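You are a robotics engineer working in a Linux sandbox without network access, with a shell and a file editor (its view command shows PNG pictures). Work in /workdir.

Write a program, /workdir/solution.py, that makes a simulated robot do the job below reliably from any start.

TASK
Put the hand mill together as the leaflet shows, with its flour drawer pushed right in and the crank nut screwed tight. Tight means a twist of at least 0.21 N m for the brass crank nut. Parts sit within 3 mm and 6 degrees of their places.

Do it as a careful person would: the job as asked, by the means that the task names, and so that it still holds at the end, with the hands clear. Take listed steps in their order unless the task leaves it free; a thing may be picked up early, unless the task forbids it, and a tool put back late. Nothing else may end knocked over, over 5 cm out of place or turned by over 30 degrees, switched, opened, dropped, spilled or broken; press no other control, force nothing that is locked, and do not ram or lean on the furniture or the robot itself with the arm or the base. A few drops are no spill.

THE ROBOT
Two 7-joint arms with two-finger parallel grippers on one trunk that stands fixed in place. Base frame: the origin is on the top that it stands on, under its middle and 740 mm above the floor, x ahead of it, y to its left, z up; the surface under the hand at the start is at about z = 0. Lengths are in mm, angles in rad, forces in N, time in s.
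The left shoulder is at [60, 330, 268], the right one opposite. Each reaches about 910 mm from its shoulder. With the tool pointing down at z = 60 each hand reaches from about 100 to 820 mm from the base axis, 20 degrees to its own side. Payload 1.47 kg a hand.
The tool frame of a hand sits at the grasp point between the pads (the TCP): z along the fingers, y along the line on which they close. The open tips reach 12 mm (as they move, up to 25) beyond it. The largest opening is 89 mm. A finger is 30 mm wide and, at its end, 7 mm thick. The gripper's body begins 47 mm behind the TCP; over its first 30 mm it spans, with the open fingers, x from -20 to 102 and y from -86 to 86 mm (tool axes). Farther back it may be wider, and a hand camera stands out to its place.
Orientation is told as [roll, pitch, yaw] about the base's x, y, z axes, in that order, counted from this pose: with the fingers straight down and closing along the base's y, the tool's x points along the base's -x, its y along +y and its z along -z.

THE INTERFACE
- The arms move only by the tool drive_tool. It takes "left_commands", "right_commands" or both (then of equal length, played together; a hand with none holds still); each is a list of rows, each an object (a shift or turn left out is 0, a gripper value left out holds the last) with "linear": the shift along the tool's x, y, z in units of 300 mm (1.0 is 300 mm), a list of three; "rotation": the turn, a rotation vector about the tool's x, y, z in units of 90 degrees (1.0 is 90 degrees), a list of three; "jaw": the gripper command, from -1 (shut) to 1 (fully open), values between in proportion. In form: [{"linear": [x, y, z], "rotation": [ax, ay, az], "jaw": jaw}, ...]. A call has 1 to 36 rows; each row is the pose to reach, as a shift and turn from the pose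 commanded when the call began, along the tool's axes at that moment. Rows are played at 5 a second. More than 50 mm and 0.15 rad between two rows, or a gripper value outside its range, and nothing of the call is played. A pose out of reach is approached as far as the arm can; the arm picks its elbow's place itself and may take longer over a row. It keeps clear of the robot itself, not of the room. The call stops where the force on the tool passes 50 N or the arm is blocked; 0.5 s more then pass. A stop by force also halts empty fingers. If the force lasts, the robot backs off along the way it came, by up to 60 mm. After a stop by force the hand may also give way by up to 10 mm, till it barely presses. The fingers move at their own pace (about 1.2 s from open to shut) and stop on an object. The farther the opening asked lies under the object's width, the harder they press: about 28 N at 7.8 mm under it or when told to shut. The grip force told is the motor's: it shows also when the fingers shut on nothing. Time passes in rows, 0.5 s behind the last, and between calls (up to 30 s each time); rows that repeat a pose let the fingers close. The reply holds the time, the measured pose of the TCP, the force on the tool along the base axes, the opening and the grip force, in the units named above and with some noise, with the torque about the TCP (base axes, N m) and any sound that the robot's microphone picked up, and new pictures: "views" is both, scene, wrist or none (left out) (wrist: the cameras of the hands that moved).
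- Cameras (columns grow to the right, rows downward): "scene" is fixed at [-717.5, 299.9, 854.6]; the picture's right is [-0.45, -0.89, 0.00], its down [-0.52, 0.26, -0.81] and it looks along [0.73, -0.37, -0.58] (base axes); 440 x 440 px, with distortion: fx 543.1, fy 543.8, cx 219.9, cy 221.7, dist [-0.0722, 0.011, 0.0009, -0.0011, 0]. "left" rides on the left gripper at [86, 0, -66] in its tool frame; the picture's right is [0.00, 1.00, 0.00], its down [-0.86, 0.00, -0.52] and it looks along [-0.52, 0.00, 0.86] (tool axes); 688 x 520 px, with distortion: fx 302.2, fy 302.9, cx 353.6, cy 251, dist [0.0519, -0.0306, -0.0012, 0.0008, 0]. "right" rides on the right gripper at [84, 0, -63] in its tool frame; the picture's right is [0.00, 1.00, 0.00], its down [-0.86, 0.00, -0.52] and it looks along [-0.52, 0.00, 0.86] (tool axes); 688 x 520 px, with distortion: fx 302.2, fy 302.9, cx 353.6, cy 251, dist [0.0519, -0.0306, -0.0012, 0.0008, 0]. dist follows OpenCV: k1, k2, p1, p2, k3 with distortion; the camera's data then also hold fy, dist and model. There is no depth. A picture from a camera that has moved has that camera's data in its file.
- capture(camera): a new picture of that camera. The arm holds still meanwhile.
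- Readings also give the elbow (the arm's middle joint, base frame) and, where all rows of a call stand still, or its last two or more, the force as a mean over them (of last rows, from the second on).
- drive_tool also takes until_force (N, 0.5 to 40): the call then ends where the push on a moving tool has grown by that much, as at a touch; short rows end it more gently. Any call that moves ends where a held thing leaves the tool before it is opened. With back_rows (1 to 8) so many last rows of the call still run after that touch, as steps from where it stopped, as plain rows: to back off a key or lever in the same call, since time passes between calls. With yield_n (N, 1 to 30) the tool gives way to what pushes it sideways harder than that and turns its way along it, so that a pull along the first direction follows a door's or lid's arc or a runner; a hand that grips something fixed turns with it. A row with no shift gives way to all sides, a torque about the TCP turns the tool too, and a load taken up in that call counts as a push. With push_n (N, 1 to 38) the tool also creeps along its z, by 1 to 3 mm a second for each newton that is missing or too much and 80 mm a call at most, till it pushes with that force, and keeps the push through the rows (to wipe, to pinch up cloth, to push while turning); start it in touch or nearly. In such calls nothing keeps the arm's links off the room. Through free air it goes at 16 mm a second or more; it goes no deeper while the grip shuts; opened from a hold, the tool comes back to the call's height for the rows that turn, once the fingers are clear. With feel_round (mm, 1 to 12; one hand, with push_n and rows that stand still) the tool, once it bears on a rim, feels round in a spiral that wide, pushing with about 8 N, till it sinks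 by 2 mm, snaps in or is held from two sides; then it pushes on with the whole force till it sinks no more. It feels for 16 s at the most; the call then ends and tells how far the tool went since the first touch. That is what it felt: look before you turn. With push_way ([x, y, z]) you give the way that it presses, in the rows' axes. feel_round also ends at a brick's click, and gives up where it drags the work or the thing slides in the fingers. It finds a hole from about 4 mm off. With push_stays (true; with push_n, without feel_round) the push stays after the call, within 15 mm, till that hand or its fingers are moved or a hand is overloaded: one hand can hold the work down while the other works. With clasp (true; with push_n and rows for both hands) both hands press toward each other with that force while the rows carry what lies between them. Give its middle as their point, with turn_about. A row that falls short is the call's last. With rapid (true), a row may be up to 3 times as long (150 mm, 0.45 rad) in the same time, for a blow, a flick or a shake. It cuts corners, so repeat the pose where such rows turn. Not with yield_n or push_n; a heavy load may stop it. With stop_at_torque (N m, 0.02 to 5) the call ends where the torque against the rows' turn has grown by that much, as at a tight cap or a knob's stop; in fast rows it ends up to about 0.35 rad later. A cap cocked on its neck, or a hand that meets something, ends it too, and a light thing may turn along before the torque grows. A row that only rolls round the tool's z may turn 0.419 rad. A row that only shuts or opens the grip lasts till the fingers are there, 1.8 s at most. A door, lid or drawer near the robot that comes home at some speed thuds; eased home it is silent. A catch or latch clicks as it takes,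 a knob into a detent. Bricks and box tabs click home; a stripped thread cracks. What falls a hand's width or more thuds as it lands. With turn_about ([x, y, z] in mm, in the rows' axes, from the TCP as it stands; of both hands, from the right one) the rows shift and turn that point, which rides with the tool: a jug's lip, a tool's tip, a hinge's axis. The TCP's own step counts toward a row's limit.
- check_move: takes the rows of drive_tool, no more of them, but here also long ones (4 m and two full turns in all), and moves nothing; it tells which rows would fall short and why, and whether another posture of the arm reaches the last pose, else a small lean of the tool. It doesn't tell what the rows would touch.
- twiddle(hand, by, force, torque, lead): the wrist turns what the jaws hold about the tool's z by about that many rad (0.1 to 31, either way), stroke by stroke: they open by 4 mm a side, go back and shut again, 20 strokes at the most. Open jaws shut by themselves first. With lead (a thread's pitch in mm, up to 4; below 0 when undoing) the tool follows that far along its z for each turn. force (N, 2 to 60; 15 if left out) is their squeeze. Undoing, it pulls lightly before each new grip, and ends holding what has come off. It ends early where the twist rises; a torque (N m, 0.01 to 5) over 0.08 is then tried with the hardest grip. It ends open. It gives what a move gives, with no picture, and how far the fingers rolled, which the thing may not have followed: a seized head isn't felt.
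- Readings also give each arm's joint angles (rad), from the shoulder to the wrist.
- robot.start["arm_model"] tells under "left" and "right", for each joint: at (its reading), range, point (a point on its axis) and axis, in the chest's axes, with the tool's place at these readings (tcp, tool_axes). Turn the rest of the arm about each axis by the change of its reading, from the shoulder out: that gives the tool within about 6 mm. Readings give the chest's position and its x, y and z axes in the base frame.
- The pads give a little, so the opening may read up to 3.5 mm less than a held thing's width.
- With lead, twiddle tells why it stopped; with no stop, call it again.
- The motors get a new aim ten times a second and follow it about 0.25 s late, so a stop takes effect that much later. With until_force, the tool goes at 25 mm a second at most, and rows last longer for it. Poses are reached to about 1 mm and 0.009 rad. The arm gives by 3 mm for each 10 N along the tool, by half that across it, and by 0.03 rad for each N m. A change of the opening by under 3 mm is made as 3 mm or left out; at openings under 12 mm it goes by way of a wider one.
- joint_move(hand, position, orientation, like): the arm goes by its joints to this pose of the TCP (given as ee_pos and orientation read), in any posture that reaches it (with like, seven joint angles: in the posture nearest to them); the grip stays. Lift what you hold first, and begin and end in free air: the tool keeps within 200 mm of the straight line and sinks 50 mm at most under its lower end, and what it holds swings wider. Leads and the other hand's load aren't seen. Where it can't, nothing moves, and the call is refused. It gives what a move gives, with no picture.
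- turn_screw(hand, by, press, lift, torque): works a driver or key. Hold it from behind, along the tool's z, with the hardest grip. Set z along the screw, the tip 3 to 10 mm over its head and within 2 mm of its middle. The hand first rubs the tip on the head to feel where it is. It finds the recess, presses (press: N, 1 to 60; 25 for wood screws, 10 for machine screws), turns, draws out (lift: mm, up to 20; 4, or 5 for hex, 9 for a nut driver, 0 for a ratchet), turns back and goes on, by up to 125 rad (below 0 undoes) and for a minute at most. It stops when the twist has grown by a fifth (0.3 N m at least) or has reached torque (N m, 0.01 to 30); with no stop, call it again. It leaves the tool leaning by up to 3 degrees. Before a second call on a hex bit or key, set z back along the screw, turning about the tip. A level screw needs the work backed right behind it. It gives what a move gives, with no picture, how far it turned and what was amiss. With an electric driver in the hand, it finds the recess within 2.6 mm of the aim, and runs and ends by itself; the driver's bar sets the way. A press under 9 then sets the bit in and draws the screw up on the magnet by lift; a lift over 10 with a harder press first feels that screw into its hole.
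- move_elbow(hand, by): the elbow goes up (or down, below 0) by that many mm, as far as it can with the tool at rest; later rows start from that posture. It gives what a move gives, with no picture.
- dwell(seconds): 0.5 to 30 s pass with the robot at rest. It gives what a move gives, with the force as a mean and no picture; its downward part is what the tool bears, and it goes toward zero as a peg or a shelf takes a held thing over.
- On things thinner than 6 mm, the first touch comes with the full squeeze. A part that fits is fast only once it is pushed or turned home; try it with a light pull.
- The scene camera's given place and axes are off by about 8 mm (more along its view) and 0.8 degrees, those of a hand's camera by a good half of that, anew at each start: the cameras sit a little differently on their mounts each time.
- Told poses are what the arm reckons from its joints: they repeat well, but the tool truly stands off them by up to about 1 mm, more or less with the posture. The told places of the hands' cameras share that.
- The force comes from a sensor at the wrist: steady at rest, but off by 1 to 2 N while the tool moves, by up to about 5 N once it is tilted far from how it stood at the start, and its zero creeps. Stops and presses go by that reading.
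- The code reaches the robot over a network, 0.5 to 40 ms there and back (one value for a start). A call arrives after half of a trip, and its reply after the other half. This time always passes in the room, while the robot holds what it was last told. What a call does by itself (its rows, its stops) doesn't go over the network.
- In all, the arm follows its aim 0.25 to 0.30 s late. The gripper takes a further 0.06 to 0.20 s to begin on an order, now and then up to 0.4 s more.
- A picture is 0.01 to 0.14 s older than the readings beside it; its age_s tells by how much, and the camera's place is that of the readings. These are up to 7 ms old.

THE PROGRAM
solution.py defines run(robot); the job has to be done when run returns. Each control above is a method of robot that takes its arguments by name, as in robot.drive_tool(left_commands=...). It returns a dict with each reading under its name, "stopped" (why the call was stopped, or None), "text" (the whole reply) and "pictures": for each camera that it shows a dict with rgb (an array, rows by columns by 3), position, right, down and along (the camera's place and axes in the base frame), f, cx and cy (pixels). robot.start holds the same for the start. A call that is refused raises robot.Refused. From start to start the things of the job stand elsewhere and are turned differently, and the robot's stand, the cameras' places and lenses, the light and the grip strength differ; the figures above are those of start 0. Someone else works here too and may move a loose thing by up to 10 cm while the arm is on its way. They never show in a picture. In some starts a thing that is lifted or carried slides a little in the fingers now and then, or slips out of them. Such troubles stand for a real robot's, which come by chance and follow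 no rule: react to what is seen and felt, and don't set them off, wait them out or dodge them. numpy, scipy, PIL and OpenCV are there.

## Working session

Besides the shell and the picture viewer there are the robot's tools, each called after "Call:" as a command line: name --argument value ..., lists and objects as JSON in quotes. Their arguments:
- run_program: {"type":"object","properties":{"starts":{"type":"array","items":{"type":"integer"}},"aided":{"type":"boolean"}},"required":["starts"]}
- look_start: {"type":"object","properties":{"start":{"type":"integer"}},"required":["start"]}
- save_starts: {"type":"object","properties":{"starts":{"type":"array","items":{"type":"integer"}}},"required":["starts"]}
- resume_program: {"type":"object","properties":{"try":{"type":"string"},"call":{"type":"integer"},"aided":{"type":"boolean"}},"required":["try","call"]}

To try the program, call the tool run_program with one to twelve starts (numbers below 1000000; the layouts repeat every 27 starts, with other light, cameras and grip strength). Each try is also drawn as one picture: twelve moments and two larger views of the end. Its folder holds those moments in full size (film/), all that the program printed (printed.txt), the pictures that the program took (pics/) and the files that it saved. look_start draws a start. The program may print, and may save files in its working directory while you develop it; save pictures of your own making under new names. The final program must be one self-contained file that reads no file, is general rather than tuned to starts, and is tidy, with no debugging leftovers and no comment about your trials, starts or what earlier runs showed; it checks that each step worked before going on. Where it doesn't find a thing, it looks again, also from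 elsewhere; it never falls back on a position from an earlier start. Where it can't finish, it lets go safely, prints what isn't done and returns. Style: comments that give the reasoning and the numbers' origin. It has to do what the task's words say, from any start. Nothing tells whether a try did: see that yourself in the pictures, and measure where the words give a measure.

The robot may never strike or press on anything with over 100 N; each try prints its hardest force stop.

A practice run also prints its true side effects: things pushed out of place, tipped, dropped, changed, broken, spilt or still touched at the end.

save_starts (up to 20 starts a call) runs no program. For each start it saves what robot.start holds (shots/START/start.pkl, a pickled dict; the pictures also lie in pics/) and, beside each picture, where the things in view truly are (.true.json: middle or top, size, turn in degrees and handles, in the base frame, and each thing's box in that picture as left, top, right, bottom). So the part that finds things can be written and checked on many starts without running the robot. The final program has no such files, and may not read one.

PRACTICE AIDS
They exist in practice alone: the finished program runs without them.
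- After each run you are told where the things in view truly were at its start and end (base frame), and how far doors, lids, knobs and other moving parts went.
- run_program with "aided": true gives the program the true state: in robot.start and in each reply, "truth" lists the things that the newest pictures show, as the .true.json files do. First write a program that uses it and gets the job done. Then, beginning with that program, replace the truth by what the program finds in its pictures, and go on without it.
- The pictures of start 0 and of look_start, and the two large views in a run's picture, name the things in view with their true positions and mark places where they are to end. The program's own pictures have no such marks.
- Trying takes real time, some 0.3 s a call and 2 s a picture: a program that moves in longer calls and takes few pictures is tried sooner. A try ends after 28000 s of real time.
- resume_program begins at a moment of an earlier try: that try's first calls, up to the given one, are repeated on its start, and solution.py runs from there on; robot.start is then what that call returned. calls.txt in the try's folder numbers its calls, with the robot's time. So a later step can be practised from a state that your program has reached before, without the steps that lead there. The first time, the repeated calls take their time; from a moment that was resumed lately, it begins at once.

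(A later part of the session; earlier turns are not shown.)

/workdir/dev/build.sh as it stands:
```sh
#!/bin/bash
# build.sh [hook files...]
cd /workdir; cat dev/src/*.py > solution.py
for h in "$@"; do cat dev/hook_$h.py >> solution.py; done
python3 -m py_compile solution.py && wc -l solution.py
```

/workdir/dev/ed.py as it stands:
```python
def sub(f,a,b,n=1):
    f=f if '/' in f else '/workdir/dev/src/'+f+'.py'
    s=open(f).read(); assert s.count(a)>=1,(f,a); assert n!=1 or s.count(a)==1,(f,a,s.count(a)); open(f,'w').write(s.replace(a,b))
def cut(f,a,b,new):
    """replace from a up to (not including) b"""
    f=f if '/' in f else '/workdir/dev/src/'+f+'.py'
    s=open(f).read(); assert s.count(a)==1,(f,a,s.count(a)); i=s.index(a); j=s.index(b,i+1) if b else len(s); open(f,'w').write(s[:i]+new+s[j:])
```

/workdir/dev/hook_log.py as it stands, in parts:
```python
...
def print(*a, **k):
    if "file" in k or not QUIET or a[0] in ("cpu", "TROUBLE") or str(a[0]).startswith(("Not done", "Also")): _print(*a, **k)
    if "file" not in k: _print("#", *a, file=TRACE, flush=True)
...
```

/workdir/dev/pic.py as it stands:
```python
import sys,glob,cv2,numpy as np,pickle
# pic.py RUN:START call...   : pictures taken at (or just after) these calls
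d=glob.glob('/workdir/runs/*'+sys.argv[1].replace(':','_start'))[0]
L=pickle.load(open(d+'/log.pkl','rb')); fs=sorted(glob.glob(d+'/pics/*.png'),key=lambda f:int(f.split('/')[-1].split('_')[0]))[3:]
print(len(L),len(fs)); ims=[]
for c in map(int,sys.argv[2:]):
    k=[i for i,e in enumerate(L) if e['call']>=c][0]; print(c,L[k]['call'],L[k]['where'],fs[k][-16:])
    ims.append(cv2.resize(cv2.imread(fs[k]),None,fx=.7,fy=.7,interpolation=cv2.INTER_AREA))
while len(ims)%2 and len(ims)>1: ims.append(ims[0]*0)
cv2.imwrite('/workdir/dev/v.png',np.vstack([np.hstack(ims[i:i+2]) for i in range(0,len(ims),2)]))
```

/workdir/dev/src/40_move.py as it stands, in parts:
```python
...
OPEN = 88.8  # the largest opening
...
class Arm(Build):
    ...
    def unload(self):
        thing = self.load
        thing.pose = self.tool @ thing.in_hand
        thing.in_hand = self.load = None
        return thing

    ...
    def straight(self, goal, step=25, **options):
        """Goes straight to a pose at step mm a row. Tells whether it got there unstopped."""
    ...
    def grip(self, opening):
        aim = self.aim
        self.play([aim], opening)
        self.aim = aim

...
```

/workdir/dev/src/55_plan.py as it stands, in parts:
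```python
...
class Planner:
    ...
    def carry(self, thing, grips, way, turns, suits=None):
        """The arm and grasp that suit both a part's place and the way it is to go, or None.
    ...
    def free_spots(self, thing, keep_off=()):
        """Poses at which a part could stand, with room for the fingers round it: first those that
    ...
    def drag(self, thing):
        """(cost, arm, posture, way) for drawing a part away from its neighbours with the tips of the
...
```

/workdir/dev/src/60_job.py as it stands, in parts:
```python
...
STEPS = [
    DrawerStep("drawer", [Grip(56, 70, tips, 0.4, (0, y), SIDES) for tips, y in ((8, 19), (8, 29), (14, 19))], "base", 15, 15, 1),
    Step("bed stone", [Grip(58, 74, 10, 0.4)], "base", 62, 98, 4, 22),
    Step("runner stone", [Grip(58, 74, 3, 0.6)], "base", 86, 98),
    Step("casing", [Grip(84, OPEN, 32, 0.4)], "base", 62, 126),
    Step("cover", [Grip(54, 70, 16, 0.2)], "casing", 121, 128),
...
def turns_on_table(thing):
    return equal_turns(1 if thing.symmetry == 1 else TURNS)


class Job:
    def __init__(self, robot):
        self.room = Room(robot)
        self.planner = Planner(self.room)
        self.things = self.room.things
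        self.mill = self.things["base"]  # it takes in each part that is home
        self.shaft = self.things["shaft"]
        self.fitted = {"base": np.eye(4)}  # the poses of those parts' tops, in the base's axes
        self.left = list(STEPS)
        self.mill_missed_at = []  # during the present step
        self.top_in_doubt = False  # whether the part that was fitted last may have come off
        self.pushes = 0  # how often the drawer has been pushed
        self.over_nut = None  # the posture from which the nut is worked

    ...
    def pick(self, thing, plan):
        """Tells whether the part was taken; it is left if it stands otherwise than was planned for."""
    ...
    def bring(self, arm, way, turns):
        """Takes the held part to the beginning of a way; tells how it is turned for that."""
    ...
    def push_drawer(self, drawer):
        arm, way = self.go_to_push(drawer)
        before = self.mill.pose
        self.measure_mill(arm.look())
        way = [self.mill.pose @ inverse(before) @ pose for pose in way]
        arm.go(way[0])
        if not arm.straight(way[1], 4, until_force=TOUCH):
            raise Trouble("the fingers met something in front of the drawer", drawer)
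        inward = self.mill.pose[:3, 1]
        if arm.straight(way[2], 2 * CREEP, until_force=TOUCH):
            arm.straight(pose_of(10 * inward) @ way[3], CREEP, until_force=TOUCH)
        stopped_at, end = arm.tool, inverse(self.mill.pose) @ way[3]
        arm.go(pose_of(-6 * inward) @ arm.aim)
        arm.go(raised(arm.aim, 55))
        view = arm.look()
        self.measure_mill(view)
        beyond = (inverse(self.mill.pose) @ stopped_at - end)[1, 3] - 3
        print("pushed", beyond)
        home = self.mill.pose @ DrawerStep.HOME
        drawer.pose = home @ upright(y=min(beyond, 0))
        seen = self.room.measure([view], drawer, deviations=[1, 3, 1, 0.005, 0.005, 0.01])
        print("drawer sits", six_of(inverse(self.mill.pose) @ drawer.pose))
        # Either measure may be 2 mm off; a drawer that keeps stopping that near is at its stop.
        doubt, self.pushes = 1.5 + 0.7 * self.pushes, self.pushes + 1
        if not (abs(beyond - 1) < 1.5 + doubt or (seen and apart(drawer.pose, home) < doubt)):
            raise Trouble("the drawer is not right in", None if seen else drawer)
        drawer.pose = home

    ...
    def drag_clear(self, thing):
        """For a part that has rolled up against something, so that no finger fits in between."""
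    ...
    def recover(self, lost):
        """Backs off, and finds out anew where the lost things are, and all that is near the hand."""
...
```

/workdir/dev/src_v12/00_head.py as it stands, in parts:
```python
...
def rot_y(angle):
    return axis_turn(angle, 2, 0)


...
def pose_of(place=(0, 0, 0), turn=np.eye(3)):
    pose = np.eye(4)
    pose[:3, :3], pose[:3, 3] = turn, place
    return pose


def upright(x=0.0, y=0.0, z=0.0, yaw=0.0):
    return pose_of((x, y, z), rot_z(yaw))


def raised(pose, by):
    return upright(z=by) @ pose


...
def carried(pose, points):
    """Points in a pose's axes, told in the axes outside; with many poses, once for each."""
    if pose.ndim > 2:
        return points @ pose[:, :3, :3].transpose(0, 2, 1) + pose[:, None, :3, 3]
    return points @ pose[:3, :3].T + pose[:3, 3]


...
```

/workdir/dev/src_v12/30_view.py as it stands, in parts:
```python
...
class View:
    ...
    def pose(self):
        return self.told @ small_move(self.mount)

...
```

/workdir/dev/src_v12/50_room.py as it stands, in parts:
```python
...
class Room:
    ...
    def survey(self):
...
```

```bash
cd /workdir/dev; cp -r src src_v13; ./build.sh; cat tt.sh; ./tt.sh 044:7 55 118 230
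```

```text
2930 solution.py
#!/bin/bash
# tt.sh RUN:START from to [width]: calls in that range, legs left out unless stopped
d=$(ls -d /workdir/runs/*${1/:/_start}); awk -v a=$2 -v b=$3 '/^[0-9]+ t=/{n=$1} n>=a && n<=b' $d/trace.txt | grep -v "TEXT" | awk '!/leg</ || /stopped/' | sed -E "s/'push_way': \[[^]]*\]//; s/ +/ /g; s/play<straight<//; s/\{'until_force': [0-9.]+\}//; s/ t=[0-9.]+//" | cut -c1-${4:-200}
# TROUBLE will inject ['hopper', 'shaft'] kdir/runs/044_start7
# m measure_held drawer 0.75 [ 0.2 0.2 -0.2] [0. 0. 0.]
# m check base 1.0 [-0.3 0.7 -0.1] [ 0. -0. -0.]
60 r go<fit_drawer 1 aim [ 226.1 -234. 97.3] off [-0. 0.3 -0.4] [ 0. 4. -3.] F [ 0.1 0. -0.2] M [ 0. 0.01 -0.01] w 56.0 
61 r go<fit_drawer 6 aim [ 226.1 -234. 53.3] off [ 0.3 -0. -0.3] [ 0. 4. -3.] F [ 0. 0.2 -0.2] M [-0.02 0. -0.01] w 56.0 
62 r fit_drawer<advance 12  aim [ 226.1 -234. 44.3] off [ 0.9 -0.1 -3.4] [ 0. 3. -3.] F [-0.4 0.2 0.6] M [ 0.02 -0.01 0.02] w 56.0 stopped in row 10 (right hand): touch 
# apron 1.25286731560535
63 r go<fit_drawer 1 aim [ 226.1 -234. 48.6] off [-0.9 -0. -0.3] [ 2. 4. -3.] F [ 0. 0.1 -0.2] M [-0.01 0.01 -0.01] w 56.0 
64 r fit_drawer<advance 15  aim [ 234.8 -219.4 48.6] off [-0.4 0.3 0.1] [-3. -5. 5.] F [-0.1 0.1 -0.2] M [-0.01 -0.01 -0.01] w 56.0 
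65 r play<grip<let_go<fit_drawer 1 aim [ 234.8 -219.4 48.6] off [-0.4 0.3 0.2] [-3. -5. 5.] F [-0.1 -0.1 0.2] M [ 0.01 -0.01 0. ] w 64.8 
66 r go<let_go 6 aim [ 234.8 -219.4 108.6] off [-0.3 0.4 -0.1] [-1. -6. 5.] F [ 0.1 -0.1 0.1] M [ 0.01 0.01 -0.02] w 64.8 
67 r play<grip<go_to_push<push_drawer 1 aim [ 234.8 -219.4 108.6] off [-0.3 0.3 0.3] [-3. -5. 5.] F [0. 0.1 0.2] M [-0.01 0.01 -0.01] w 12.0 
# m check base 0.88 [ 0.1 0.2 -0.3] [ 0. -0. -0.]
70 r go<push_drawer 1 aim [ 211.4 -256.9 129.3] off [ 0.3 -0.2 0.3] [ 4. -2. -1.] F [0.1 0.1 0.2] M [-0.01 0.03 -0.01] w 12.0 
71 r push_drawer<advance 14  aim [ 211.4 -256.9 74.3] off [ 0.2 -0. -0.1] [ 4. -1. -1.] F [0.2 0.3 0.2] M [-0.03 0.04 -0.01] w 12.0 
72 r push_drawer<advance 21  aim [ 236.5 -214.5 74.3] off [26. -0.4 11.1] [ 4. -2. -1.] F [0. 0. 0.3] M [ 0.01 0.01 -0.01] w 12.0 stopped in row 11 (right hand): touch 
73 r go<push_drawer 1 aim [ 219.4 -244.2 74.2] off [ 0.4 0.4 -0.1] [0. 0. 0.] F [0.2 0.1 0.2] M [-0.01 0.05 -0.01] w 12.0 
74 r go<push_drawer 3 aim [ 219.4 -244.2 129.2] off [-0.1 0.7 -0.4] [-1. -2. 0.] F [-0.2 0.1 0.1] M [-0.01 -0.03 0. ] w 12.0 
# m check base 0.94 [ 0. -0.5 -0. ] [ 0. -0. -0.]
# pushed -39.71121518484762
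# m push_drawer drawer 0.0 [0. 0. 0.] [0. 0. 0.]
# drawer sits [ 0. -109.91 15. 0. 0. 0. ]
# TROUBLE drawer the drawer is not right in
76 r play<grip<recover<_recover2 1 aim [ 219.4 -244.2 129.2] off [-0.2 0.7 -0.2] [-1. -0. 0.] F [-0.1 0. 0.1] M [-0.01 -0.01 -0.01] w 64.8 
77 r play<rise<recover<_recover2 4  aim [ 219.4 -244.2 174.2] off [ 0.2 0.2 -0.3] [-1. -2. 0.] F [0.1 0. 0.2] M [ 0.01 0.02 -0.01] w 64.8 
# m check base 0.92 [0.1 0. 0.3] [-0. -0. 0.]
# m check runner stone 0.94 [-0.5 0.7 1.3] [-0. -0. -0.03]
# m check nut 0.95 [-0.1 0.2 0.9] [ 0. 0. -0.]
# TROUBLE -> drawer [ 233. -223. 15.] err [-0. -0. -0.] tilt 0/0 call 85
86 r play<grip<go_to_push<push_drawer 1 aim [ 219.3 -244.5 173.9] off [-0.5 -0. -0.1] [-2. -2. -3.] F [0.2 0.1 0.2] M [ 0. 0.03 -0.02] w 11.6 
# m check base 0.97 [-0.4 0.3 -0.2] [ 0. -0. 0.]
89 r go<push_drawer 1 aim [ 221. -240.7 129.5] off [ 0.4 -0.1 -0.3] [-4. -3. 4.] F [-0.1 0.1 0.6] M [ 0. -0.01 0. ] w 11.6 
90 r push_drawer<advance 14  aim [ 221. -240.8 74.5] off [ 0.3 0.2 -0.6] [ 2. -1. -2.] F [0.1 0. 0.4] M [ 0.02 0.02 -0.01] w 11.6 
91 r push_drawer<advance 13  aim [ 236.4 -214.6 74.5] off [16.6 0.1 6.6] [ 0. -1. -2.] F [ 0. -0.1 0.1] M [0.01 0. 0. ] w 11.6 stopped in row 7 (right hand): touch 
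92 r go<push_drawer 1 aim [ 224.3 -235.1 74.9] off [-0. -0.3 -0. ] [ 2. -2. 0.] F [0.1 0. 0.1] M [-0.01 0.02 -0.01] w 11.6 
93 r go<push_drawer 3 aim [ 224.3 -235.1 129.9] off [ 0.3 -0. -0.3] [ 2. -4. 0.] F [0. 0.4 0.2] M [-0.05 0.01 0. ] w 11.6 
# m check base 0.95 [-0.3 0.3 -0.1] [ 0. -0. 0.]
# pushed -30.1041214964888
# m push_drawer drawer 0.0 [0. 0. 0.] [0. 0. 0.]
# drawer sits [ 0. -100.3 15. 0. 0. 0. ]
# TROUBLE drawer the drawer is not right in
95 r play<grip<recover<_recover2 1 aim [ 224.3 -235.1 129.9] off [ 0.2 -0.1 0. ] [0. 0. 0.] F [0. 0.3 0.4] M [-0.03 0.01 0. ] w 65.2 
96 r play<rise<recover<_recover2 4  aim [ 224.3 -235.1 174.9] off [0.1 0.2 0.2] [ 2. -2. 0.] F [-0.1 0.1 0.2] M [-0.01 0. -0.01] w 65.2 
# m check base 0.96 [ 0.5 -0.6 0.4] [-0. -0. -0.]
# m check runner stone 0.98 [ 0.4 -0.3 -0.8] [ 0. -0. 0.02]
# m check nut 0.97 [-0.8 0.1 0.2] [0. 0. 0.]
# TROUBLE -> drawer [ 237. -215. 15.] err [ 0. 0. -0.] tilt 0/0 call 104
105 r play<grip<go_to_push<push_drawer 1 aim [ 224.2 -235.4 174.1] off [-0.1 -0.2 0.6] [ 3. -1. 2.] F [0. 0.2 0.3] M [-0.01 0. -0.01] w 12.3 
# m check base 0.93 [-0.4 0.3 -0.5] [ 0. -0. 0.]
108 r go<push_drawer 1 aim [ 225.5 -232.4 129.3] off [-0. -0.4 0.5] [-1. 4. 4.] F [0.1 0.1 0.2] M [ 0. 0.01 -0.01] w 12.3 
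109 r push_drawer<advance 14  aim [ 225.6 -232.5 74.3] off [ 0.2 0.5 -0. ] [-2. -2. 2.] F [-0.1 0.1 0.6] M [ 0.01 -0.02 0. ] w 12.3 
110 r push_drawer<advance 9  aim [ 236.2 -214.5 74.3] off [ 0.4 0.4 -0.2] [-2. -2. 2.] F [-0.2 -0.1 0.6] M [ 0.02 -0.01 0. ] w 12.3 
111 r push_drawer<advance 16  aim [ 245.8 -198.2 74.3] off [7.3 0.2 3.4] [-2. -2. 2.] F [-0.5 -1.3 0.8] M [ 0. -0.01 -0.02] w 12.3 stopped in row 13 (right hand): touch 
112 r go<push_drawer 1 aim [ 238.6 -210.2 74. ] off [-0.1 -0.6 -0.3] [ 0. -1. -0.] F [0. 0.2 0.3] M [-0.01 -0.01 -0.01] w 12.3 
113 r go<push_drawer 3 aim [ 238.6 -210.2 129. ] off [ 0.2 -0.1 -0.1] [ 0. -3. 0.] F [0.1 0. 0.3] M [ 0. 0.02 -0.01] w 12.3 
# m check base 0.96 [ 0.2 -0. -0.1] [-0. -0. -0.]
# pushed -1.015344984957423
# m push_drawer drawer 0.0 [0. 0. 0.] [0. 0. 0.]
# drawer sits [ 0. -71.22 15. 0. 0. 0. ]
# plan bed stone (np.float64(1.4), 'left', np.float64(0.0), array([-0.78, 0.26, -0.02, 2.07, 0.01, 0.81, 0.15])) False
```

```bash
cd /workdir/runs; grep -h "^# pushed" 03[3-9]*/trace.txt 04*/trace.txt | awk '{printf "%.1f ", $3}'; echo; grep -h "m push_drawer drawer" 03[3-9]*/trace.txt 04*/trace.txt | awk '{printf "%s ", $5}'; echo; grep -c "not right in" 03[3-9]*/trace.txt 04*/trace.txt | grep -v ":0"; cd ../dev; python3 pic.py 044:7 75 94 114
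```

```text
-7.9 -1.1 -1.7 3.4 0.4 0.1 -0.0 -2.2 0.4 0.9 1.0 -0.2 0.2 0.0 -40.1 0.0 -1.6 -0.3 -0.2 0.9 -0.7 0.7 0.1 0.5 0.2 -2.6 -1.9 0.6 0.4 0.6 -0.5 -0.2 0.3 -0.8 0.6 0.4 -2.0 0.1 0.1 0.8 0.4 0.8 -2.0 0.2 -0.0 0.5 0.7 0.5 -2.0 0.3 -2.0 0.9 -39.7 -30.1 -1.0 -1.6 -1.2 
0.59 0.65 0.0 0.0 0.84 0.72 0.9 0.5 0.9 0.85 0.9 0.95 0.9 0.77 0.0 0.0 0.0 0.51 0.8 0.9 0.55 0.9 0.0 0.76 0.79 0.0 0.9 0.95 0.8 0.97 0.7 0.89 0.85 0.0 0.95 0.9 0.55 0.68 0.85 0.5 0.95 0.86 0.62 1.0 0.9 0.0 0.9 0.93 0.53 0.95 0.53 0.8 0.0 0.0 0.0 0.0 0.57 
033_start15/trace.txt:1
038_start115/trace.txt:1
039_start126/trace.txt:1
044_start7/trace.txt:2
137 137
75 75 push_drawer cs/093_right.png
94 94 push_drawer cs/115_right.png
114 114 push_drawer cs/138_right.png
```

View /workdir/dev/v.png

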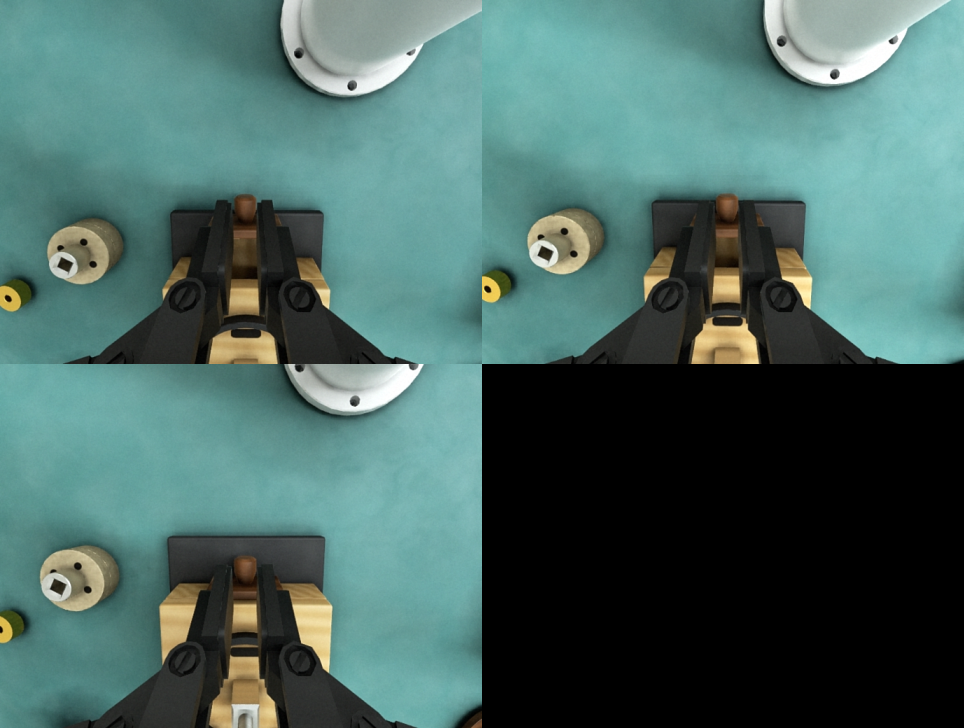

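```bash
cd /workdir/dev; cat > e.py <<'EOF'
from ed import *
sub('60_job','''        doubt, self.pushes = 1.5 + 0.7 * self.pushes, self.pushes + 1
''','''        doubt = 1.5 + 0.7 * self.near_misses
        self.near_misses += abs(beyond) < 8
''')
sub('60_job','''        self.pushes = 0  # how often the drawer has been pushed''','''        self.near_misses = 0  # how often the drawer has stopped close to its place''')
EOF
python3 e.py; cat hook_drop.py; cat > hook_drag.py <<'EOF'
import os as _os, re as _re
def _run_drag(self):
    room = self.room; room.survey(); k = int(_re.search(r"start(\d+)", _os.getcwd())[1]); rng = np.random.default_rng(k)
    for name in ("shaft", ("hopper", "casing", "crank", "runner stone")[k % 4]):
        step = [s for s in STEPS if s.name == name][0]; thing = self.things[name]
        spots = self.planner.free_spots(thing)
        spot = spots[0]
        if name == "shaft":
            h = self.things["holder"].pose[:3, 3]; d = np.array([60, np.sign(h[1]) * 330, 0]) - h; d /= np.linalg.norm(d)
            spot = upright(*(h + 75 * d)[:2], 60)
        else: spot = raised(spot, 50)
        plan = self.planner.carry(thing, step.grips, [raised(spot, 45), spot], turns_on_table(thing))
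        if not plan or not self.pick(thing, plan): print("TROUBLE no pick", name); continue
        arm = plan.arm; self.bring(arm, [raised(spot, 45), spot], turns_on_table(thing))
        arm.straight(raised(arm.aim, -30) @ pose_of(turn=rot_y(0.3 if name == "shaft" else 0.8)), 10)
        arm.unload(); arm.grip(min(OPEN, arm.hold.width + 12)); room.robot.dwell(seconds=3)
        self.recover([thing])
        for _ in range(3 if name == "shaft" else 2):
            if not thing.fallen: break
            before = carried(thing.pose, thing.middle); p = self.planner.drag(thing)
            self.drag_clear(thing); self.recover([thing])
            print("TROUBLE", "dragged", name, "wanted", p and (p[3][2] - p[3][1])[:2, 3].round(), "axis", thing.pose[:2, 2].round(2), "got", (carried(thing.pose, thing.middle) - before).round())
Job.run = _run_drag
EOF
./build.sh log drag
```

```text
PRESENT = True
def _present(job, arm):
    room = job.room; other = room.other(arm); th = arm.load; sgn = -arm.mirror
    mid = np.array([0, 0, th.height / 2])
    for x, z, yaw in product((380, 300, 450), (400, 450), (0, 0.4, -0.4)):
        # the holder points across to the other arm, camera up
        d = np.array([np.sin(yaw), -sgn * np.cos(yaw), 0.0]) * 1
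        d[1] = -np.sign(arm.shoulder[1]) * abs(d[1])
        R = np.array([[0, 0, 1.0], np.cross(d, [0, 0, 1.0]), d]).T
        P = np.array([x, 0, z]); tool = pose_of(P - R @ carried(th.in_hand, mid), R)
        plan = arm.clearance().best_posture([tool])
        if plan and arm.try_travel(plan[1]): break
    else:
        print("TROUBLE", "no presentation"); return
    job.measure_held(arm, arm.look())
    side = np.cross(d, [0, 0, 1.0]); side *= np.sign(side[0])
    for u in (d + [0, 0, 0.25], d + [0, 0, 1.0], d - 0.9 * side + [0, 0, 0.3], 0.3 * d - 0.5 * side + [0, 0, 1.0]):
        u = u / np.linalg.norm(u); best = None
        for roll in np.arange(8) * np.pi / 4:
            a = np.cross(u, [1, 0.1, 0]); a /= np.linalg.norm(a)
            cam = pose_of(P + u * (190 + th.height / 2), np.array([a, np.cross(-u, a), -u]).T @ rot_z(roll))
            plan = other.clearance().best_posture([cam @ inverse(other.camera)])
            if plan:
                c = plan[0] + 0.5 * joint_distance(other.q, plan[1])
                if not best or c < best[0]: best = (c, plan[1])
        if best and other.try_travel(best[1]):
            other.look(); LOG[-1]["where"] = "present"; LOG[-1]["shown"] = (th.name, arm.tool @ th.in_hand)
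    other.travel(other.home)

def run(robot):
    rb = _Robot(robot); job = Job(rb); room = job.room
    rng = np.random.default_rng(int(abs(robot.start["left_ee_pos"][0] * 1000 + robot.start["pictures"]["left"]["rgb"].sum())))
    try:
        room.survey()
        for k in rng.permutation(9):
            step = STEPS[k]; th = job.things[step.name]
            try:
                way = [job.mill.pose @ p for p in step.way(np.eye(4))]
                for _ in range(3):
                    plan = job.planner.carry(th, step.grips, [raised(th.pose, 100)], step.turns)
                    if not plan or job.pick(th, plan): break
                if not th.held: print("TROUBLE", "skip", th.name); continue
                arm = plan.arm
                mid = np.array([0, 0, th.height / 2]); cl = arm.clearance(); here = room.place_of(th)
                for _ in range(400):
                    P = np.r_[here[:2] + rng.normal(0, 90, 2), rng.uniform(70, 160)]
                    if not 200 < P[0] < 560 or abs(P[1]) > 400: continue
                    R = rot_z(rng.uniform(0, 7)) @ rot_y(rng.uniform(1.0, 2.0)) @ rot_z(rng.uniform(0, 7)) @ DOWN[:3, :3]
                    p = cl.best_posture([pose_of(P - R @ carried(th.in_hand, mid), R)])
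                    if p and p[0] < 3 and arm.try_travel(p[1]): break
                at = room.place_of(th); arm.unload(); arm.grip(OPEN); arm.straight(arm.aim @ upright(z=-60)); rb.dwell(seconds=3)
                TRUTH.pop([n for n, v in TRUE_NAMES.items() if v[0] == th.name][0], None)
                th.pose = None; arm.rise(200); room.go_to_lookout(arm, at[:2]); n0 = len(LOG); room.look_round(arm)
                t = [t for n, t in TRUTH.items() if TRUE_NAMES.get(n, ("",))[0] == th.name]
                for e in LOG[n0:]: e["dropped"] = th.name
                if t:
                    room.unknown = room.unknown + [drum(max(t[0]["size"]) / 2, 0, t[0]["foot_top_z"][1], *t[0]["centre"][:2])]
                    n0 = len(LOG); room.go_to_lookout(arm, t[0]["centre"][:2], t[0]["centre"][2] + 140); room.look_round(arm)
                    for e in LOG[n0:]: e["close"] = th.name
                    t = [t for n, t in TRUTH.items() if TRUE_NAMES.get(n, ("",))[0] == th.name]
                print("TROUBLE", th.name, "from", at.round(), "->", t and (t[0]["centre"], t[0]["tilt"], t[0]["foot_top_z"]))
            except Trouble as e:
                print("TROUBLE", step.name, e)
                a = room.last_arm
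                if a.load: a.unload()
                a.grip(OPEN); a.rise(200)
    except Exception:
        _tb.print_exc(file=TRACE); _print(_tb.format_exc().splitlines()[-1])
    finally:
        _pickle.dump(LOG, open("log.pkl", "wb"))
3070 solution.py
```

Call:
run_program --starts '[0,2,5,7]' --aided true

```text
start 0: the program ran to its end; ended at 503 s after 243 calls; force stops 0; side effects: none; picture: runs/045_start0/film.png
truly, at the start (base frame, mm): hand mill base middle [188.0, -224.0, 49.0], turned -126.0 degrees; flour drawer middle [121.0, -39.0, 20.0], turned 40.0 degrees; grey bed stone middle [438.0, -379.0, 12.0], turned 70.0 degrees; beige runner stone middle [271.0, -491.0, 20.0], turned -160.0 degrees; stone casing middle [255.0, 48.0, 33.0], turned 15.0 degrees; mill cover middle [48.0, 123.0, 14.0], turned -52.0 degrees; blue hopper middle [540.0, -158.0, 30.0], turned -41.0 degrees; drive shaft middle [626.0, -238.0, 80.0], turned -46.0 degrees; mill crank middle [196.0, 176.0, 23.0], turned -118.0 degrees; brass crank nut middle [302.0, -117.0, 9.0], turned -77.0 degrees; mill leaflet middle [565.0, 83.0, 133.0], turned -44.0 degrees; shaft holder middle [626.0, -238.0, 20.0], turned -46.0 degrees
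truly, at the end (base frame, mm): hand mill base middle [188.0, -224.0, 49.0], turned -126.0 degrees; flour drawer middle [121.0, -39.0, 20.0], turned 40.0 degrees; grey bed stone middle [438.0, -380.0, 12.0], turned 70.0 degrees; beige runner stone middle [271.0, -491.0, 20.0], turned -160.0 degrees; stone casing middle [255.0, 48.0, 33.0], turned 15.0 degrees; mill cover middle [48.0, 123.0, 14.0], turned -52.0 degrees; blue hopper middle [395.0, -72.0, 31.0], turned -64.0 degrees; drive shaft middle [411.0, -226.0, 7.0], turned 156.0 degrees; mill crank middle [196.0, 176.0, 23.0], turned -118.0 degrees; brass crank nut middle [302.0, -117.0, 9.0], turned -77.0 degrees; mill leaflet middle [565.0, 83.0, 133.0], turned -44.0 degrees; shaft holder middle [625.0, -238.0, 20.0], turned -46.0 degrees
TROUBLE ->  shaft [ 423. -343.   12.] err [5. 0. 2.] tilt 92/90 call 45
TROUBLE ->  shaft [ 553. -246.    7.] err [ 0. -0. -0.] tilt 90/90 call 69
TROUBLE dragged shaft wanted [ 0. 44.] axis [-0.88 -0.47] got [ 3. 28. -3.]
TROUBLE ->  shaft [ 447. -190.    8.] err [ 1. -0. -0.] tilt 90/90 call 92
TROUBLE dragged shaft wanted [-44.   0.] axis [-0.41 -0.91] got [-71.  25.   0.]
TROUBLE ->  shaft [ 440. -160.    7.] err [ 0. -0. -0.] tilt 90/90 call 133
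TROUBLE dragged shaft wanted [-22.  38.] axis [-0.41 -0.91] got [-7. 29. -0.]
TROUBLE ->  hopper [435. -55.  16.] err [ 1. -0.  1.] tilt 60/59 call 164
TROUBLE ->  hopper [425. -57.  17.] err [ 1. -0.  1.] tilt 60/59 call 204
TROUBLE dragged hopper wanted [ 22. -38.] axis [-0.85  0.13] got [-12. -10.   0.]
TROUBLE ->  hopper [421. -65.  17.] err [1. 1. 1.] tilt 60/59 call 243
TROUBLE dragged hopper wanted [ 22. -38.] axis [-0.84 -0.21] got [ -4. -18.   0.]
cpu 110 calls 243 pics 65 MB 462

start 2: the program ran to its end; ended at 261 s after 150 calls; force stops 0; side effects: none; picture: runs/045_start2/film.png
truly, at the start (base frame, mm): hand mill base middle [291.0, -352.0, 49.0], turned -21.0 degrees; flour drawer middle [332.0, -118.0, 20.0], turned 40.0 degrees; grey bed stone middle [522.0, -375.0, 12.0], turned 47.0 degrees; beige runner stone middle [429.0, -99.0, 20.0], turned 130.0 degrees; stone casing middle [381.0, 11.0, 33.0], turned -62.0 degrees; mill cover middle [137.0, -67.0, 14.0], turned -28.0 degrees; blue hopper middle [482.0, -252.0, 30.0], turned 116.0 degrees; drive shaft middle [649.0, -240.0, 80.0], turned -22.0 degrees; mill crank middle [360.0, 200.0, 23.0], turned -88.0 degrees; brass crank nut middle [637.0, -358.0, 9.0], turned -39.0 degrees; mill leaflet middle [674.0, -21.0, 133.0], turned -47.0 degrees; shaft holder middle [649.0, -240.0, 20.0], turned -22.0 degrees
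truly, at the end (base frame, mm): hand mill base middle [291.0, -352.0, 49.0], turned -21.0 degrees; flour drawer middle [332.0, -118.0, 20.0], turned 40.0 degrees; grey bed stone middle [522.0, -375.0, 12.0], turned 47.0 degrees; beige runner stone middle [429.0, -99.0, 20.0], turned 130.0 degrees; stone casing middle [381.0, 11.0, 33.0], turned -62.0 degrees; mill cover middle [137.0, -67.0, 14.0], turned -28.0 degrees; blue hopper middle [482.0, -252.0, 30.0], turned 116.0 degrees; drive shaft middle [487.0, -214.0, 7.0], turned 41.0 degrees; mill crank middle [360.0, 200.0, 23.0], turned -88.0 degrees; brass crank nut middle [637.0, -358.0, 9.0], turned -39.0 degrees
TROUBLE ->  shaft [ 611. -252.   81.] err [103. -38. 142.] tilt 17/90 call 150
<run_path>.Trouble: cannot find the shaft
cpu 64 calls 150 pics 55 MB 621

start 5: the program ran to its end; ended at 253 s after 138 calls; force stops 0; side effects: none; picture: runs/045_start5/film.png
truly, at the start (base frame, mm): hand mill base middle [393.0, -355.0, 49.0], turned 53.0 degrees; flour drawer middle [365.0, -145.0, 20.0], turned 141.0 degrees; grey bed stone middle [621.0, -371.0, 12.0], turned 1.0 degrees; beige runner stone middle [223.0, -299.0, 20.0], turned -69.0 degrees; stone casing middle [332.0, 29.0, 33.0], turned 50.0 degrees; mill cover middle [105.0, 110.0, 14.0], turned 9.0 degrees; blue hopper middle [552.0, -268.0, 30.0], turned -43.0 degrees; drive shaft middle [707.0, -301.0, 80.0], turned -59.0 degrees; mill crank middle [258.0, 254.0, 23.0], turned -56.0 degrees; brass crank nut middle [476.0, -176.0, 9.0], turned -67.0 degrees; mill leaflet middle [623.0, 28.0, 133.0], turned -44.0 degrees
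truly, at the end (base frame, mm): hand mill base middle [393.0, -355.0, 49.0], turned 53.0 degrees; flour drawer middle [365.0, -145.0, 20.0], turned 141.0 degrees; grey bed stone middle [621.0, -371.0, 12.0], turned 1.0 degrees; beige runner stone middle [223.0, -299.0, 20.0], turned -69.0 degrees; stone casing middle [308.0, 105.0, 33.0], turned 63.0 degrees; mill cover middle [105.0, 110.0, 14.0], turned 9.0 degrees; blue hopper middle [552.0, -268.0, 30.0], turned -43.0 degrees; drive shaft middle [560.0, -334.0, 14.0], turned -69.0 degrees; mill crank middle [258.0, 254.0, 23.0], turned -56.0 degrees; brass crank nut middle [476.0, -176.0, 9.0], turned -67.0 degrees; mill leaflet middle [623.0, 28.0, 133.0], turned -44.0 degrees
TROUBLE ->  shaft [ 627. -309.    4.] err [-0.  0. -1.] tilt 83/83 call 48
TROUBLE ->  shaft [ 627. -309.    5.] err [ 0.  0. -0.] tilt 83/83 call 65
TROUBLE dragged shaft wanted None axis [-0.93 -0.35] got [1. 0. 0.]
TROUBLE ->  shaft [ 627. -309.    5.] err [-0.  0. -0.] tilt 83/83 call 82
TROUBLE dragged shaft wanted None axis [-0.93 -0.35] got [-1. -0. -0.]
TROUBLE ->  shaft [ 627. -309.    5.] err [-0.  0. -0.] tilt 83/83 call 99
TROUBLE dragged shaft wanted None axis [-0.93 -0.35] got [ 0. -0.  0.]
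TROUBLE ->  casing [309. 106.   0.] err [1. 1. 0.] tilt 0/0 call 138
cpu 74 calls 138 pics 49 MB 457

start 7: the program ran to its end; ended at 323 s after 161 calls; force stops 0; side effects: none; picture: runs/045_start7/film.png
truly, at the start (base frame, mm): hand mill base middle [276.0, -149.0, 49.0], turned -31.0 degrees; flour drawer middle [85.0, -83.0, 20.0], turned 108.0 degrees; grey bed stone middle [412.0, -31.0, 12.0], turned 80.0 degrees; beige runner stone middle [384.0, -277.0, 20.0], turned -149.0 degrees; stone casing middle [265.0, 78.0, 33.0], turned -36.0 degrees; mill cover middle [106.0, 116.0, 14.0], turned -11.0 degrees; blue hopper middle [511.0, -124.0, 30.0], turned -144.0 degrees; drive shaft middle [591.0, -355.0, 80.0], turned -74.0 degrees; mill crank middle [279.0, 253.0, 23.0], turned 61.0 degrees; brass crank nut middle [486.0, -276.0, 9.0], turned 56.0 degrees; mill leaflet middle [554.0, 84.0, 133.0], turned -49.0 degrees; shaft holder middle [591.0, -355.0, 20.0], turned -74.0 degrees
truly, at the end (base frame, mm): hand mill base middle [276.0, -149.0, 49.0], turned -31.0 degrees; flour drawer middle [85.0, -83.0, 20.0], turned 108.0 degrees; grey bed stone middle [412.0, -31.0, 12.0], turned 80.0 degrees; beige runner stone middle [191.0, 55.0, 20.0], turned -135.0 degrees; stone casing middle [265.0, 78.0, 33.0], turned -36.0 degrees; mill cover middle [106.0, 116.0, 14.0], turned -11.0 degrees; blue hopper middle [511.0, -124.0, 30.0], turned -144.0 degrees; drive shaft middle [578.0, -208.0, 7.0], turned -180.0 degrees; mill crank middle [279.0, 253.0, 23.0], turned 61.0 degrees; brass crank nut middle [486.0, -276.0, 9.0], turned 56.0 degrees; mill leaflet middle [554.0, 84.0, 133.0], turned -49.0 degrees
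TROUBLE ->  shaft [ 524. -352.    7.] err [-0.  0.  0.] tilt 90/90 call 43
TROUBLE ->  shaft [ 539. -316.    7.] err [ 0.  0. -0.] tilt 90/90 call 67
TROUBLE dragged shaft wanted [22. 38.] axis [-0.01  1.  ] got [15. 36. -1.]
TROUBLE ->  shaft [ 555. -280.    7.] err [ 0.  0. -1.] tilt 90/90 call 91
TROUBLE dragged shaft wanted [22. 38.] axis [-0.01  1.  ] got [16. 36. -0.]
TROUBLE ->  shaft [ 579. -279.    7.] err [ 0.  1. -0.] tilt 90/90 call 115
TROUBLE dragged shaft wanted [44.  0.] axis [-0.01  1.  ] got [24.  0.  1.]
TROUBLE ->  runner stone [191.  55.   0.] err [0. 0. 0.] tilt 0/0 call 161
cpu 68 calls 161 pics 49 MB 464
```

```bash
cd /workdir/dev; ./tt.sh 045:0 20 70 170 | grep -v "^[0-9]* . play" | head -40; python3 pic.py 045:0 42 43 44 45 66 67
```

```text
# m check holder 0.82 [-0.8 0.1 -0.1] [0. 0. 0.]
25 r go<close_on 1 aim [ 626.1 -238.3 193. ] off [ 0.6 -0.2 -0.2] [ 2. -2. 1.] F [ 0. 0.3 -0.1] M [-0.04 0.01 0.01] w 33.6 
26 r close_on<pick 15  aim [ 626.1 -238.3 133. ] off [ 0.1 -0. 0.4] [ 2. -3. -0.] F [0. 0.3 0. ] M [-0.04 0.01 0. ] w 33.6 
28 r go<pick 8 aim [ 626.1 -238.3 193. ] off [ 0.4 -0. -0.6] [ 2. -2. -0.] F [-0.1 0.4 -1.6] M [-0.04 -0.01 0.01] w 14.4 
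# m measure_held shaft 1.0 [-0. 0.7 -0.4] [-0. -0. 0.]
31 r _run_drag 3 aim [ 552.6 -249.2 199.2] off [-0.5 -0.4 0. ] [-2. -3. 4.] F [-0.2 0.2 -1.9] M [-0.02 0. 0. ] w 14.4 
# m check hopper 0.94 [ 0.2 -0.4 0. ] [ 0. 0. -0.]
# m check holder 1.0 [-0.3 0.5 -0.2] [ 0. -0. -0.]
# m check nut 1.0 [ 0.5 -0.2 -0. ] [ 0. 0. -0.]
# found shaft [ 423. -343. 12.] err [5. 0. 2.] tilt 92/90
# TROUBLE -> shaft [ 423. -343. 12.] err [5. 0. 2.] tilt 92/90 call 45
48 r go<drag_clear 6 aim [ 486.4 -318.9 52.2] off [-0.1 0.1 0.5] [ 0. 2. -2.] F [ 0. 0.1 -0.3] M [-0.01 -0.01 0.01] w 0.0 
49 r drag_clear<_run_drag 14  aim [ 486.4 -318.9 36.2] off [ 0.1 -0.4 -2.1] [ 0. 2. -2.] F [-0.4 0.1 0.3] M [0.01 0. 0. ] w 0.0 stopped in row 14 (right hand): touch 
51 r go<drag_clear 11 aim [ 486.3 -274.3 97.9] off [0.9 0.9 1.8] [ 0. -2. -0.] F [-0.2 0.3 -0.3] M [-0.04 -0.03 0. ] w 0.0 
# m check base 0.95 [ 0.4 -0.1 -0.3] [0. 0. 0.]
# m check bed stone 0.96 [ 0.1 -0.7 0.3] [ 0. -0. 0.01]
# m check runner stone 0.96 [0.4 0.2 0.6] [ 0. 0. -0.]
# m check hopper 0.94 [-0.3 -0.1 0.2] [-0. 0. 0.]
# m check holder 0.99 [-0. 0. 0.7] [0. 0. 0.]
# m check nut 0.99 [-0.2 -0.2 0.1] [-0. 0. -0.]
# found shaft [ 553. -246. 7.] err [ 0. -0. -0.] tilt 90/90
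# TROUBLE -> shaft [ 553. -246. 7.] err [ 0. -0. -0.] tilt 90/90 call 69
# TROUBLE dragged shaft wanted [ 0. 44.] axis [-0.88 -0.47] got [ 3. 28. -3.]
65 65
42 43 look_round cs/053_right.png
43 43 look_round cs/053_right.png
44 45 look_round cs/056_right.png
45 45 look_round cs/056_right.png
66 67 look_round cs/084_right.png
67 67 look_round cs/084_right.png
```

View /workdir/dev/v.png

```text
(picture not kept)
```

```bash
cd /workdir/dev; cat src/36_hunt.py; cat hlib.py
```

```text
# ---------------------------------------------------------------------------------------------
# Finding a part that has fallen, and may lie any way up
# ---------------------------------------------------------------------------------------------

def hull_mask(shape, pixels):
    mask = np.zeros(shape, np.uint8)
    return cv2.fillConvexPoly(mask, cv2.convexHull(np.int32(pixels)), 1) if len(pixels) else mask


def evidence_of(thing, view, known):
    """For each pixel, the logarithm of the odds that it shows the thing rather than the table or
    one of the known things: from -3.3 to 3.3. What lies beyond the table tells nothing."""
    def likeness(materials):
        return 0.04 + np.max([view.likeness(material) for material in set(materials) - {HOLE}], axis=0) / np.float32(255)

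    def widened(mask):
        return cv2.dilate(np.uint8(mask), np.ones((5, 5)))

    shape, background = view.table.shape, likeness([TABLE])
    table = hull_mask(shape, np.argwhere(cv2.erode(np.uint8(view.table), np.ones((7, 7))).T))
    for other in known:
        # Seen from above, the higher pieces hide the lower ones.
        shown = np.full(shape, HOLE)
        for material, solid in sorted(other.pieces, key=lambda piece: top_of(piece[1])):
            pixels = view.project(outline_points(placed(other.pose, [solid]), 24))
            shown[hull_mask(shape, pixels[pixels[:, 0] > -1000]) * (material != HOLE) > 0] = material
        for material in set(np.unique(shown)) - {HOLE}:
            # In its shadows, a thing's pieces look like one another.
            alike = np.maximum(likeness([material]), 0.25 * likeness(map(first, other.pieces)))
            background = np.maximum(background, widened(shown == material) * alike)
        table |= shown != HOLE
    return table * np.log(likeness(map(first, thing.pieces)) / background)


def is_flat(poses):
    return np.abs(poses[:, 2, 2]) > 1 - 1e-9


class Cutout:
    """The evidence round a place, as a camera that looks straight at the place would see it."""

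    def __init__(self, view, evidence, centre, reach, cell):
        eye = view.pose[:3, 3]
        camera = pose_of(eye, Rotation.align_vectors([centre - eye], [[0, 0, 1]])[0].as_matrix())
        distance, self.half = np.linalg.norm(centre - eye), int(reach / cell)
        self.to_camera, self.focal = inverse(camera), np.float32(distance / cell)
        offsets = cell * np.arange(-self.half, self.half + 1)
        plane = carried(camera, grid_points(offsets, offsets, distance))
        pixels = view.project(plane)
        self.evidence = view.sample(evidence, pixels) * view.shows(plane, pixels)

    def covered(self, poses, points):
        """For each pose, the sum of the evidence in the cells that the points cover."""
        x, y, z = np.moveaxis(np.float32(self.to_camera @ poses)[:, :3] @ points, 1, 0)
        rows, columns = (np.int32(each * self.focal / z + self.half + 0.5).clip(0, 2 * self.half) for each in (x, y))
        cells = np.zeros((len(poses), self.evidence.size), np.float32)
        np.put_along_axis(cells, rows * len(self.evidence) + columns, 1, axis=1)
        return cells @ self.evidence.ravel()


class Hunt:
    """Finds the poses in which a thing's outlines cover most of the evidence for it."""

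    random = np.random.default_rng(0)

    def __init__(self, thing, views, known):
        self.thing, self.views = thing, views
        self.evidence = [evidence_of(thing, view, known) for view in views]
        # About 1500 grains stand for the thing; they cover about 200 cells of a cutout.
        self.spacing = 2 * (len(thing.grains(2)[0]) / 1500) ** (1 / 3)
        grains = thing.grains(self.spacing)[0]
        self.grains, self.centre = np.float32(np.c_[grains, np.ones(len(grains))].T), grains.mean(0)
        self.solids = [solid for other in known for solid in placed(other.pose, other.solids)]
        self.solids.append(block(-2000, 2000, -2000, 2000, -200, 0))
        self.cutouts = self.supports = None

    def places(self):
        """Up to three places, on or near a support, at which the pictures agree on evidence."""
        x, y, _ = np.mean([view.pose[:3, 3] for view in self.views], axis=0)
        offsets, radius = np.arange(-480, 481, 6.0), self.thing.radius
        points = np.array([grid_points(x + offsets, y + offsets, z) for z in np.arange(8, 290, 12)])
        total, weights = np.zeros((2,) + points.shape[:-1], np.float32)
        for view, evidence in zip(self.views, self.evidence):
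            for layer, sums, count in zip(points, total, weights):
                pixels = view.project(layer)
                shown = view.shows(layer, pixels)
                sums += view.sample(evidence, pixels) * shown
                count += shown
        agreed = (total / np.maximum(weights, 2)).clip(0) ** 2
        # The pictures are taken from over the likeliest place.
        likely = 1 / (1 + (offsets[:, None] ** 2 + offsets ** 2) / 400 ** 2)
        scores = np.array([likely * cv2.GaussianBlur(layer, (0, 0), radius / 18) for layer in agreed]).ravel()
        order = np.argsort(-scores)[:20000]
        points, scores = points.reshape(-1, 3)[order], scores[order]
        gaps = Solids(self.solids).distance(points).min(1)
        scores *= (0 < gaps) & (gaps < 0.7 * radius)
        places, least = [], max(0.25, 0.2 * scores.max())
        while len(places) < 3 and scores.max() > least:
            places.append(points[scores.argmax()])
            scores *= np.linalg.norm(points - places[-1], axis=1) > 1.3 * radius
        return places

    def scores(self, poses):
        """Up to 0.8 for a perfect outline. A part neither floats nor reaches into anything, and
        most parts come to rest flat on their top or foot."""
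        batches = np.array_split(poses, 1 + len(poses) // 200)
        covered = np.concatenate([sum(cutout.covered(batch, self.grains) for cutout in self.cutouts) for batch in batches])
        gaps = self.supports.distance(carried(poses, outline_points(self.thing.solids))).min((1, 2))
        return covered / (700 * len(self.cutouts)) - 0.01 * np.abs(gaps) + 0.06 * is_flat(poses)

    def shaken(self, poses, by):
        """Shifted and turned at random, by about this share of the thing's size; flat poses stay flat."""
        shifts, turns = self.random.normal(0, by, (2, len(poses), 3)) * (self.random.random((2, len(poses), 1)) < 0.7)
        turns[is_flat(poses), :2] = 0
        moved = poses.copy()
        moved[:, :3, :3] = Rotation.from_rotvec(1.5 * turns).as_matrix() @ poses[:, :3, :3]
        moved[:, :3, 3] += shifts * self.thing.radius + (poses - moved)[:, :3, :3] @ self.thing.middle
        return moved

    def poses_near(self, place, again=True):
        """Many poses are tried at random; ever fewer of them, turned different ways, are improved."""
        thing, reach = self.thing, 1.5 * self.thing.radius + 15
        self.cutouts = [Cutout(view, evidence, place, reach, 1.25 * self.spacing)
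                        for view, evidence in zip(self.views, self.evidence)]
        self.supports = Solids(self.solids[-1:] + [solid for solid in self.solids if Solids([solid]).distance(place) < reach])
        turns = list(Rotation.random(1500 if thing.symmetry == 1 else 300, self.random).as_matrix())
        turns += [turn @ flip for turn in rot_z(np.arange(0, 6.2, 0.2)) for flip in (np.eye(3), DOWN[:3, :3])]
        poses = np.array([pose_of(place - turn @ self.centre, turn) for turn in turns])
        scores = self.scores(poses)
        for count, tries, steps in ((100, 8, (0.2, 0.2, 0.15, 0.1)), (24, 12, (0.15, 0.1, 0.1, 0.06, 0.06, 0.04)),
                                    (8, 20, (0.05, 0.04, 0.03, 0.02, 0.02, 0.01))):
            order = np.argsort(-scores)
            axes = poses[order, :3, (0 if thing.symmetry == 1 else 2):3].reshape(len(order), -1)
            axes = np.c_[axes, is_flat(poses[order])]
            kept = order[~np.tril(cdist(axes, axes) < 1.2 / count ** 0.5, -1).any(1)][:count]
            poses, scores = poses[kept], scores[kept]
            for step in steps:
                tried = self.shaken(np.repeat(poses, tries, 0), step)
                results = self.scores(tried).reshape(-1, tries)
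                better = results.max(1) > scores
                poses[better] = tried.reshape(-1, tries, 4, 4)[better, results[better].argmax(1)]
                scores = np.maximum(scores, results.max(1))
        # A long part may show best at one end; the search is then begun anew from its centre.
        centre = carried(poses[scores.argmax()], self.centre)
        if again and scores.max() > 0.05 and np.linalg.norm(centre - place) > 0.3 * thing.radius:
            return self.poses_near(centre, False)
        return poses[scores > max(scores.max() - 0.2, 0.05)]
from data import *
def room_of(T):
    R=Room.__new__(Room); R.things=T; R.arms=[]; return R
def tilt_deg(p): return round(np.degrees(np.arccos(np.clip(p[2,2],-1,1))))
def centre_of(th,pose): return carried(pose,-np.array([v[1] for v in TRUE_NAMES.values() if v[0]==th.name][0],float))
SEATS=(('drawer',None),('bed stone',62),('runner stone',86),('casing',62),('cover',121),('hopper',134),('shaft',110))
def things_at(e):
    T=mill_things(); base=T['base']; base.pose=e['poses']['base']
    for n,z in SEATS:
        if n not in e['poses']:
            th=T.pop(n); th.pose=base.pose@(DrawerStep.HOME if z is None else upright(z=z)); base.take_in(th)
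    for n in T: T[n].pose=e['poses'][n]
    return T
def true_of(e,n): return [t for k,t in e['all_truth'].items() if TRUE_NAMES.get(k,('',))[0]==n][0]
```

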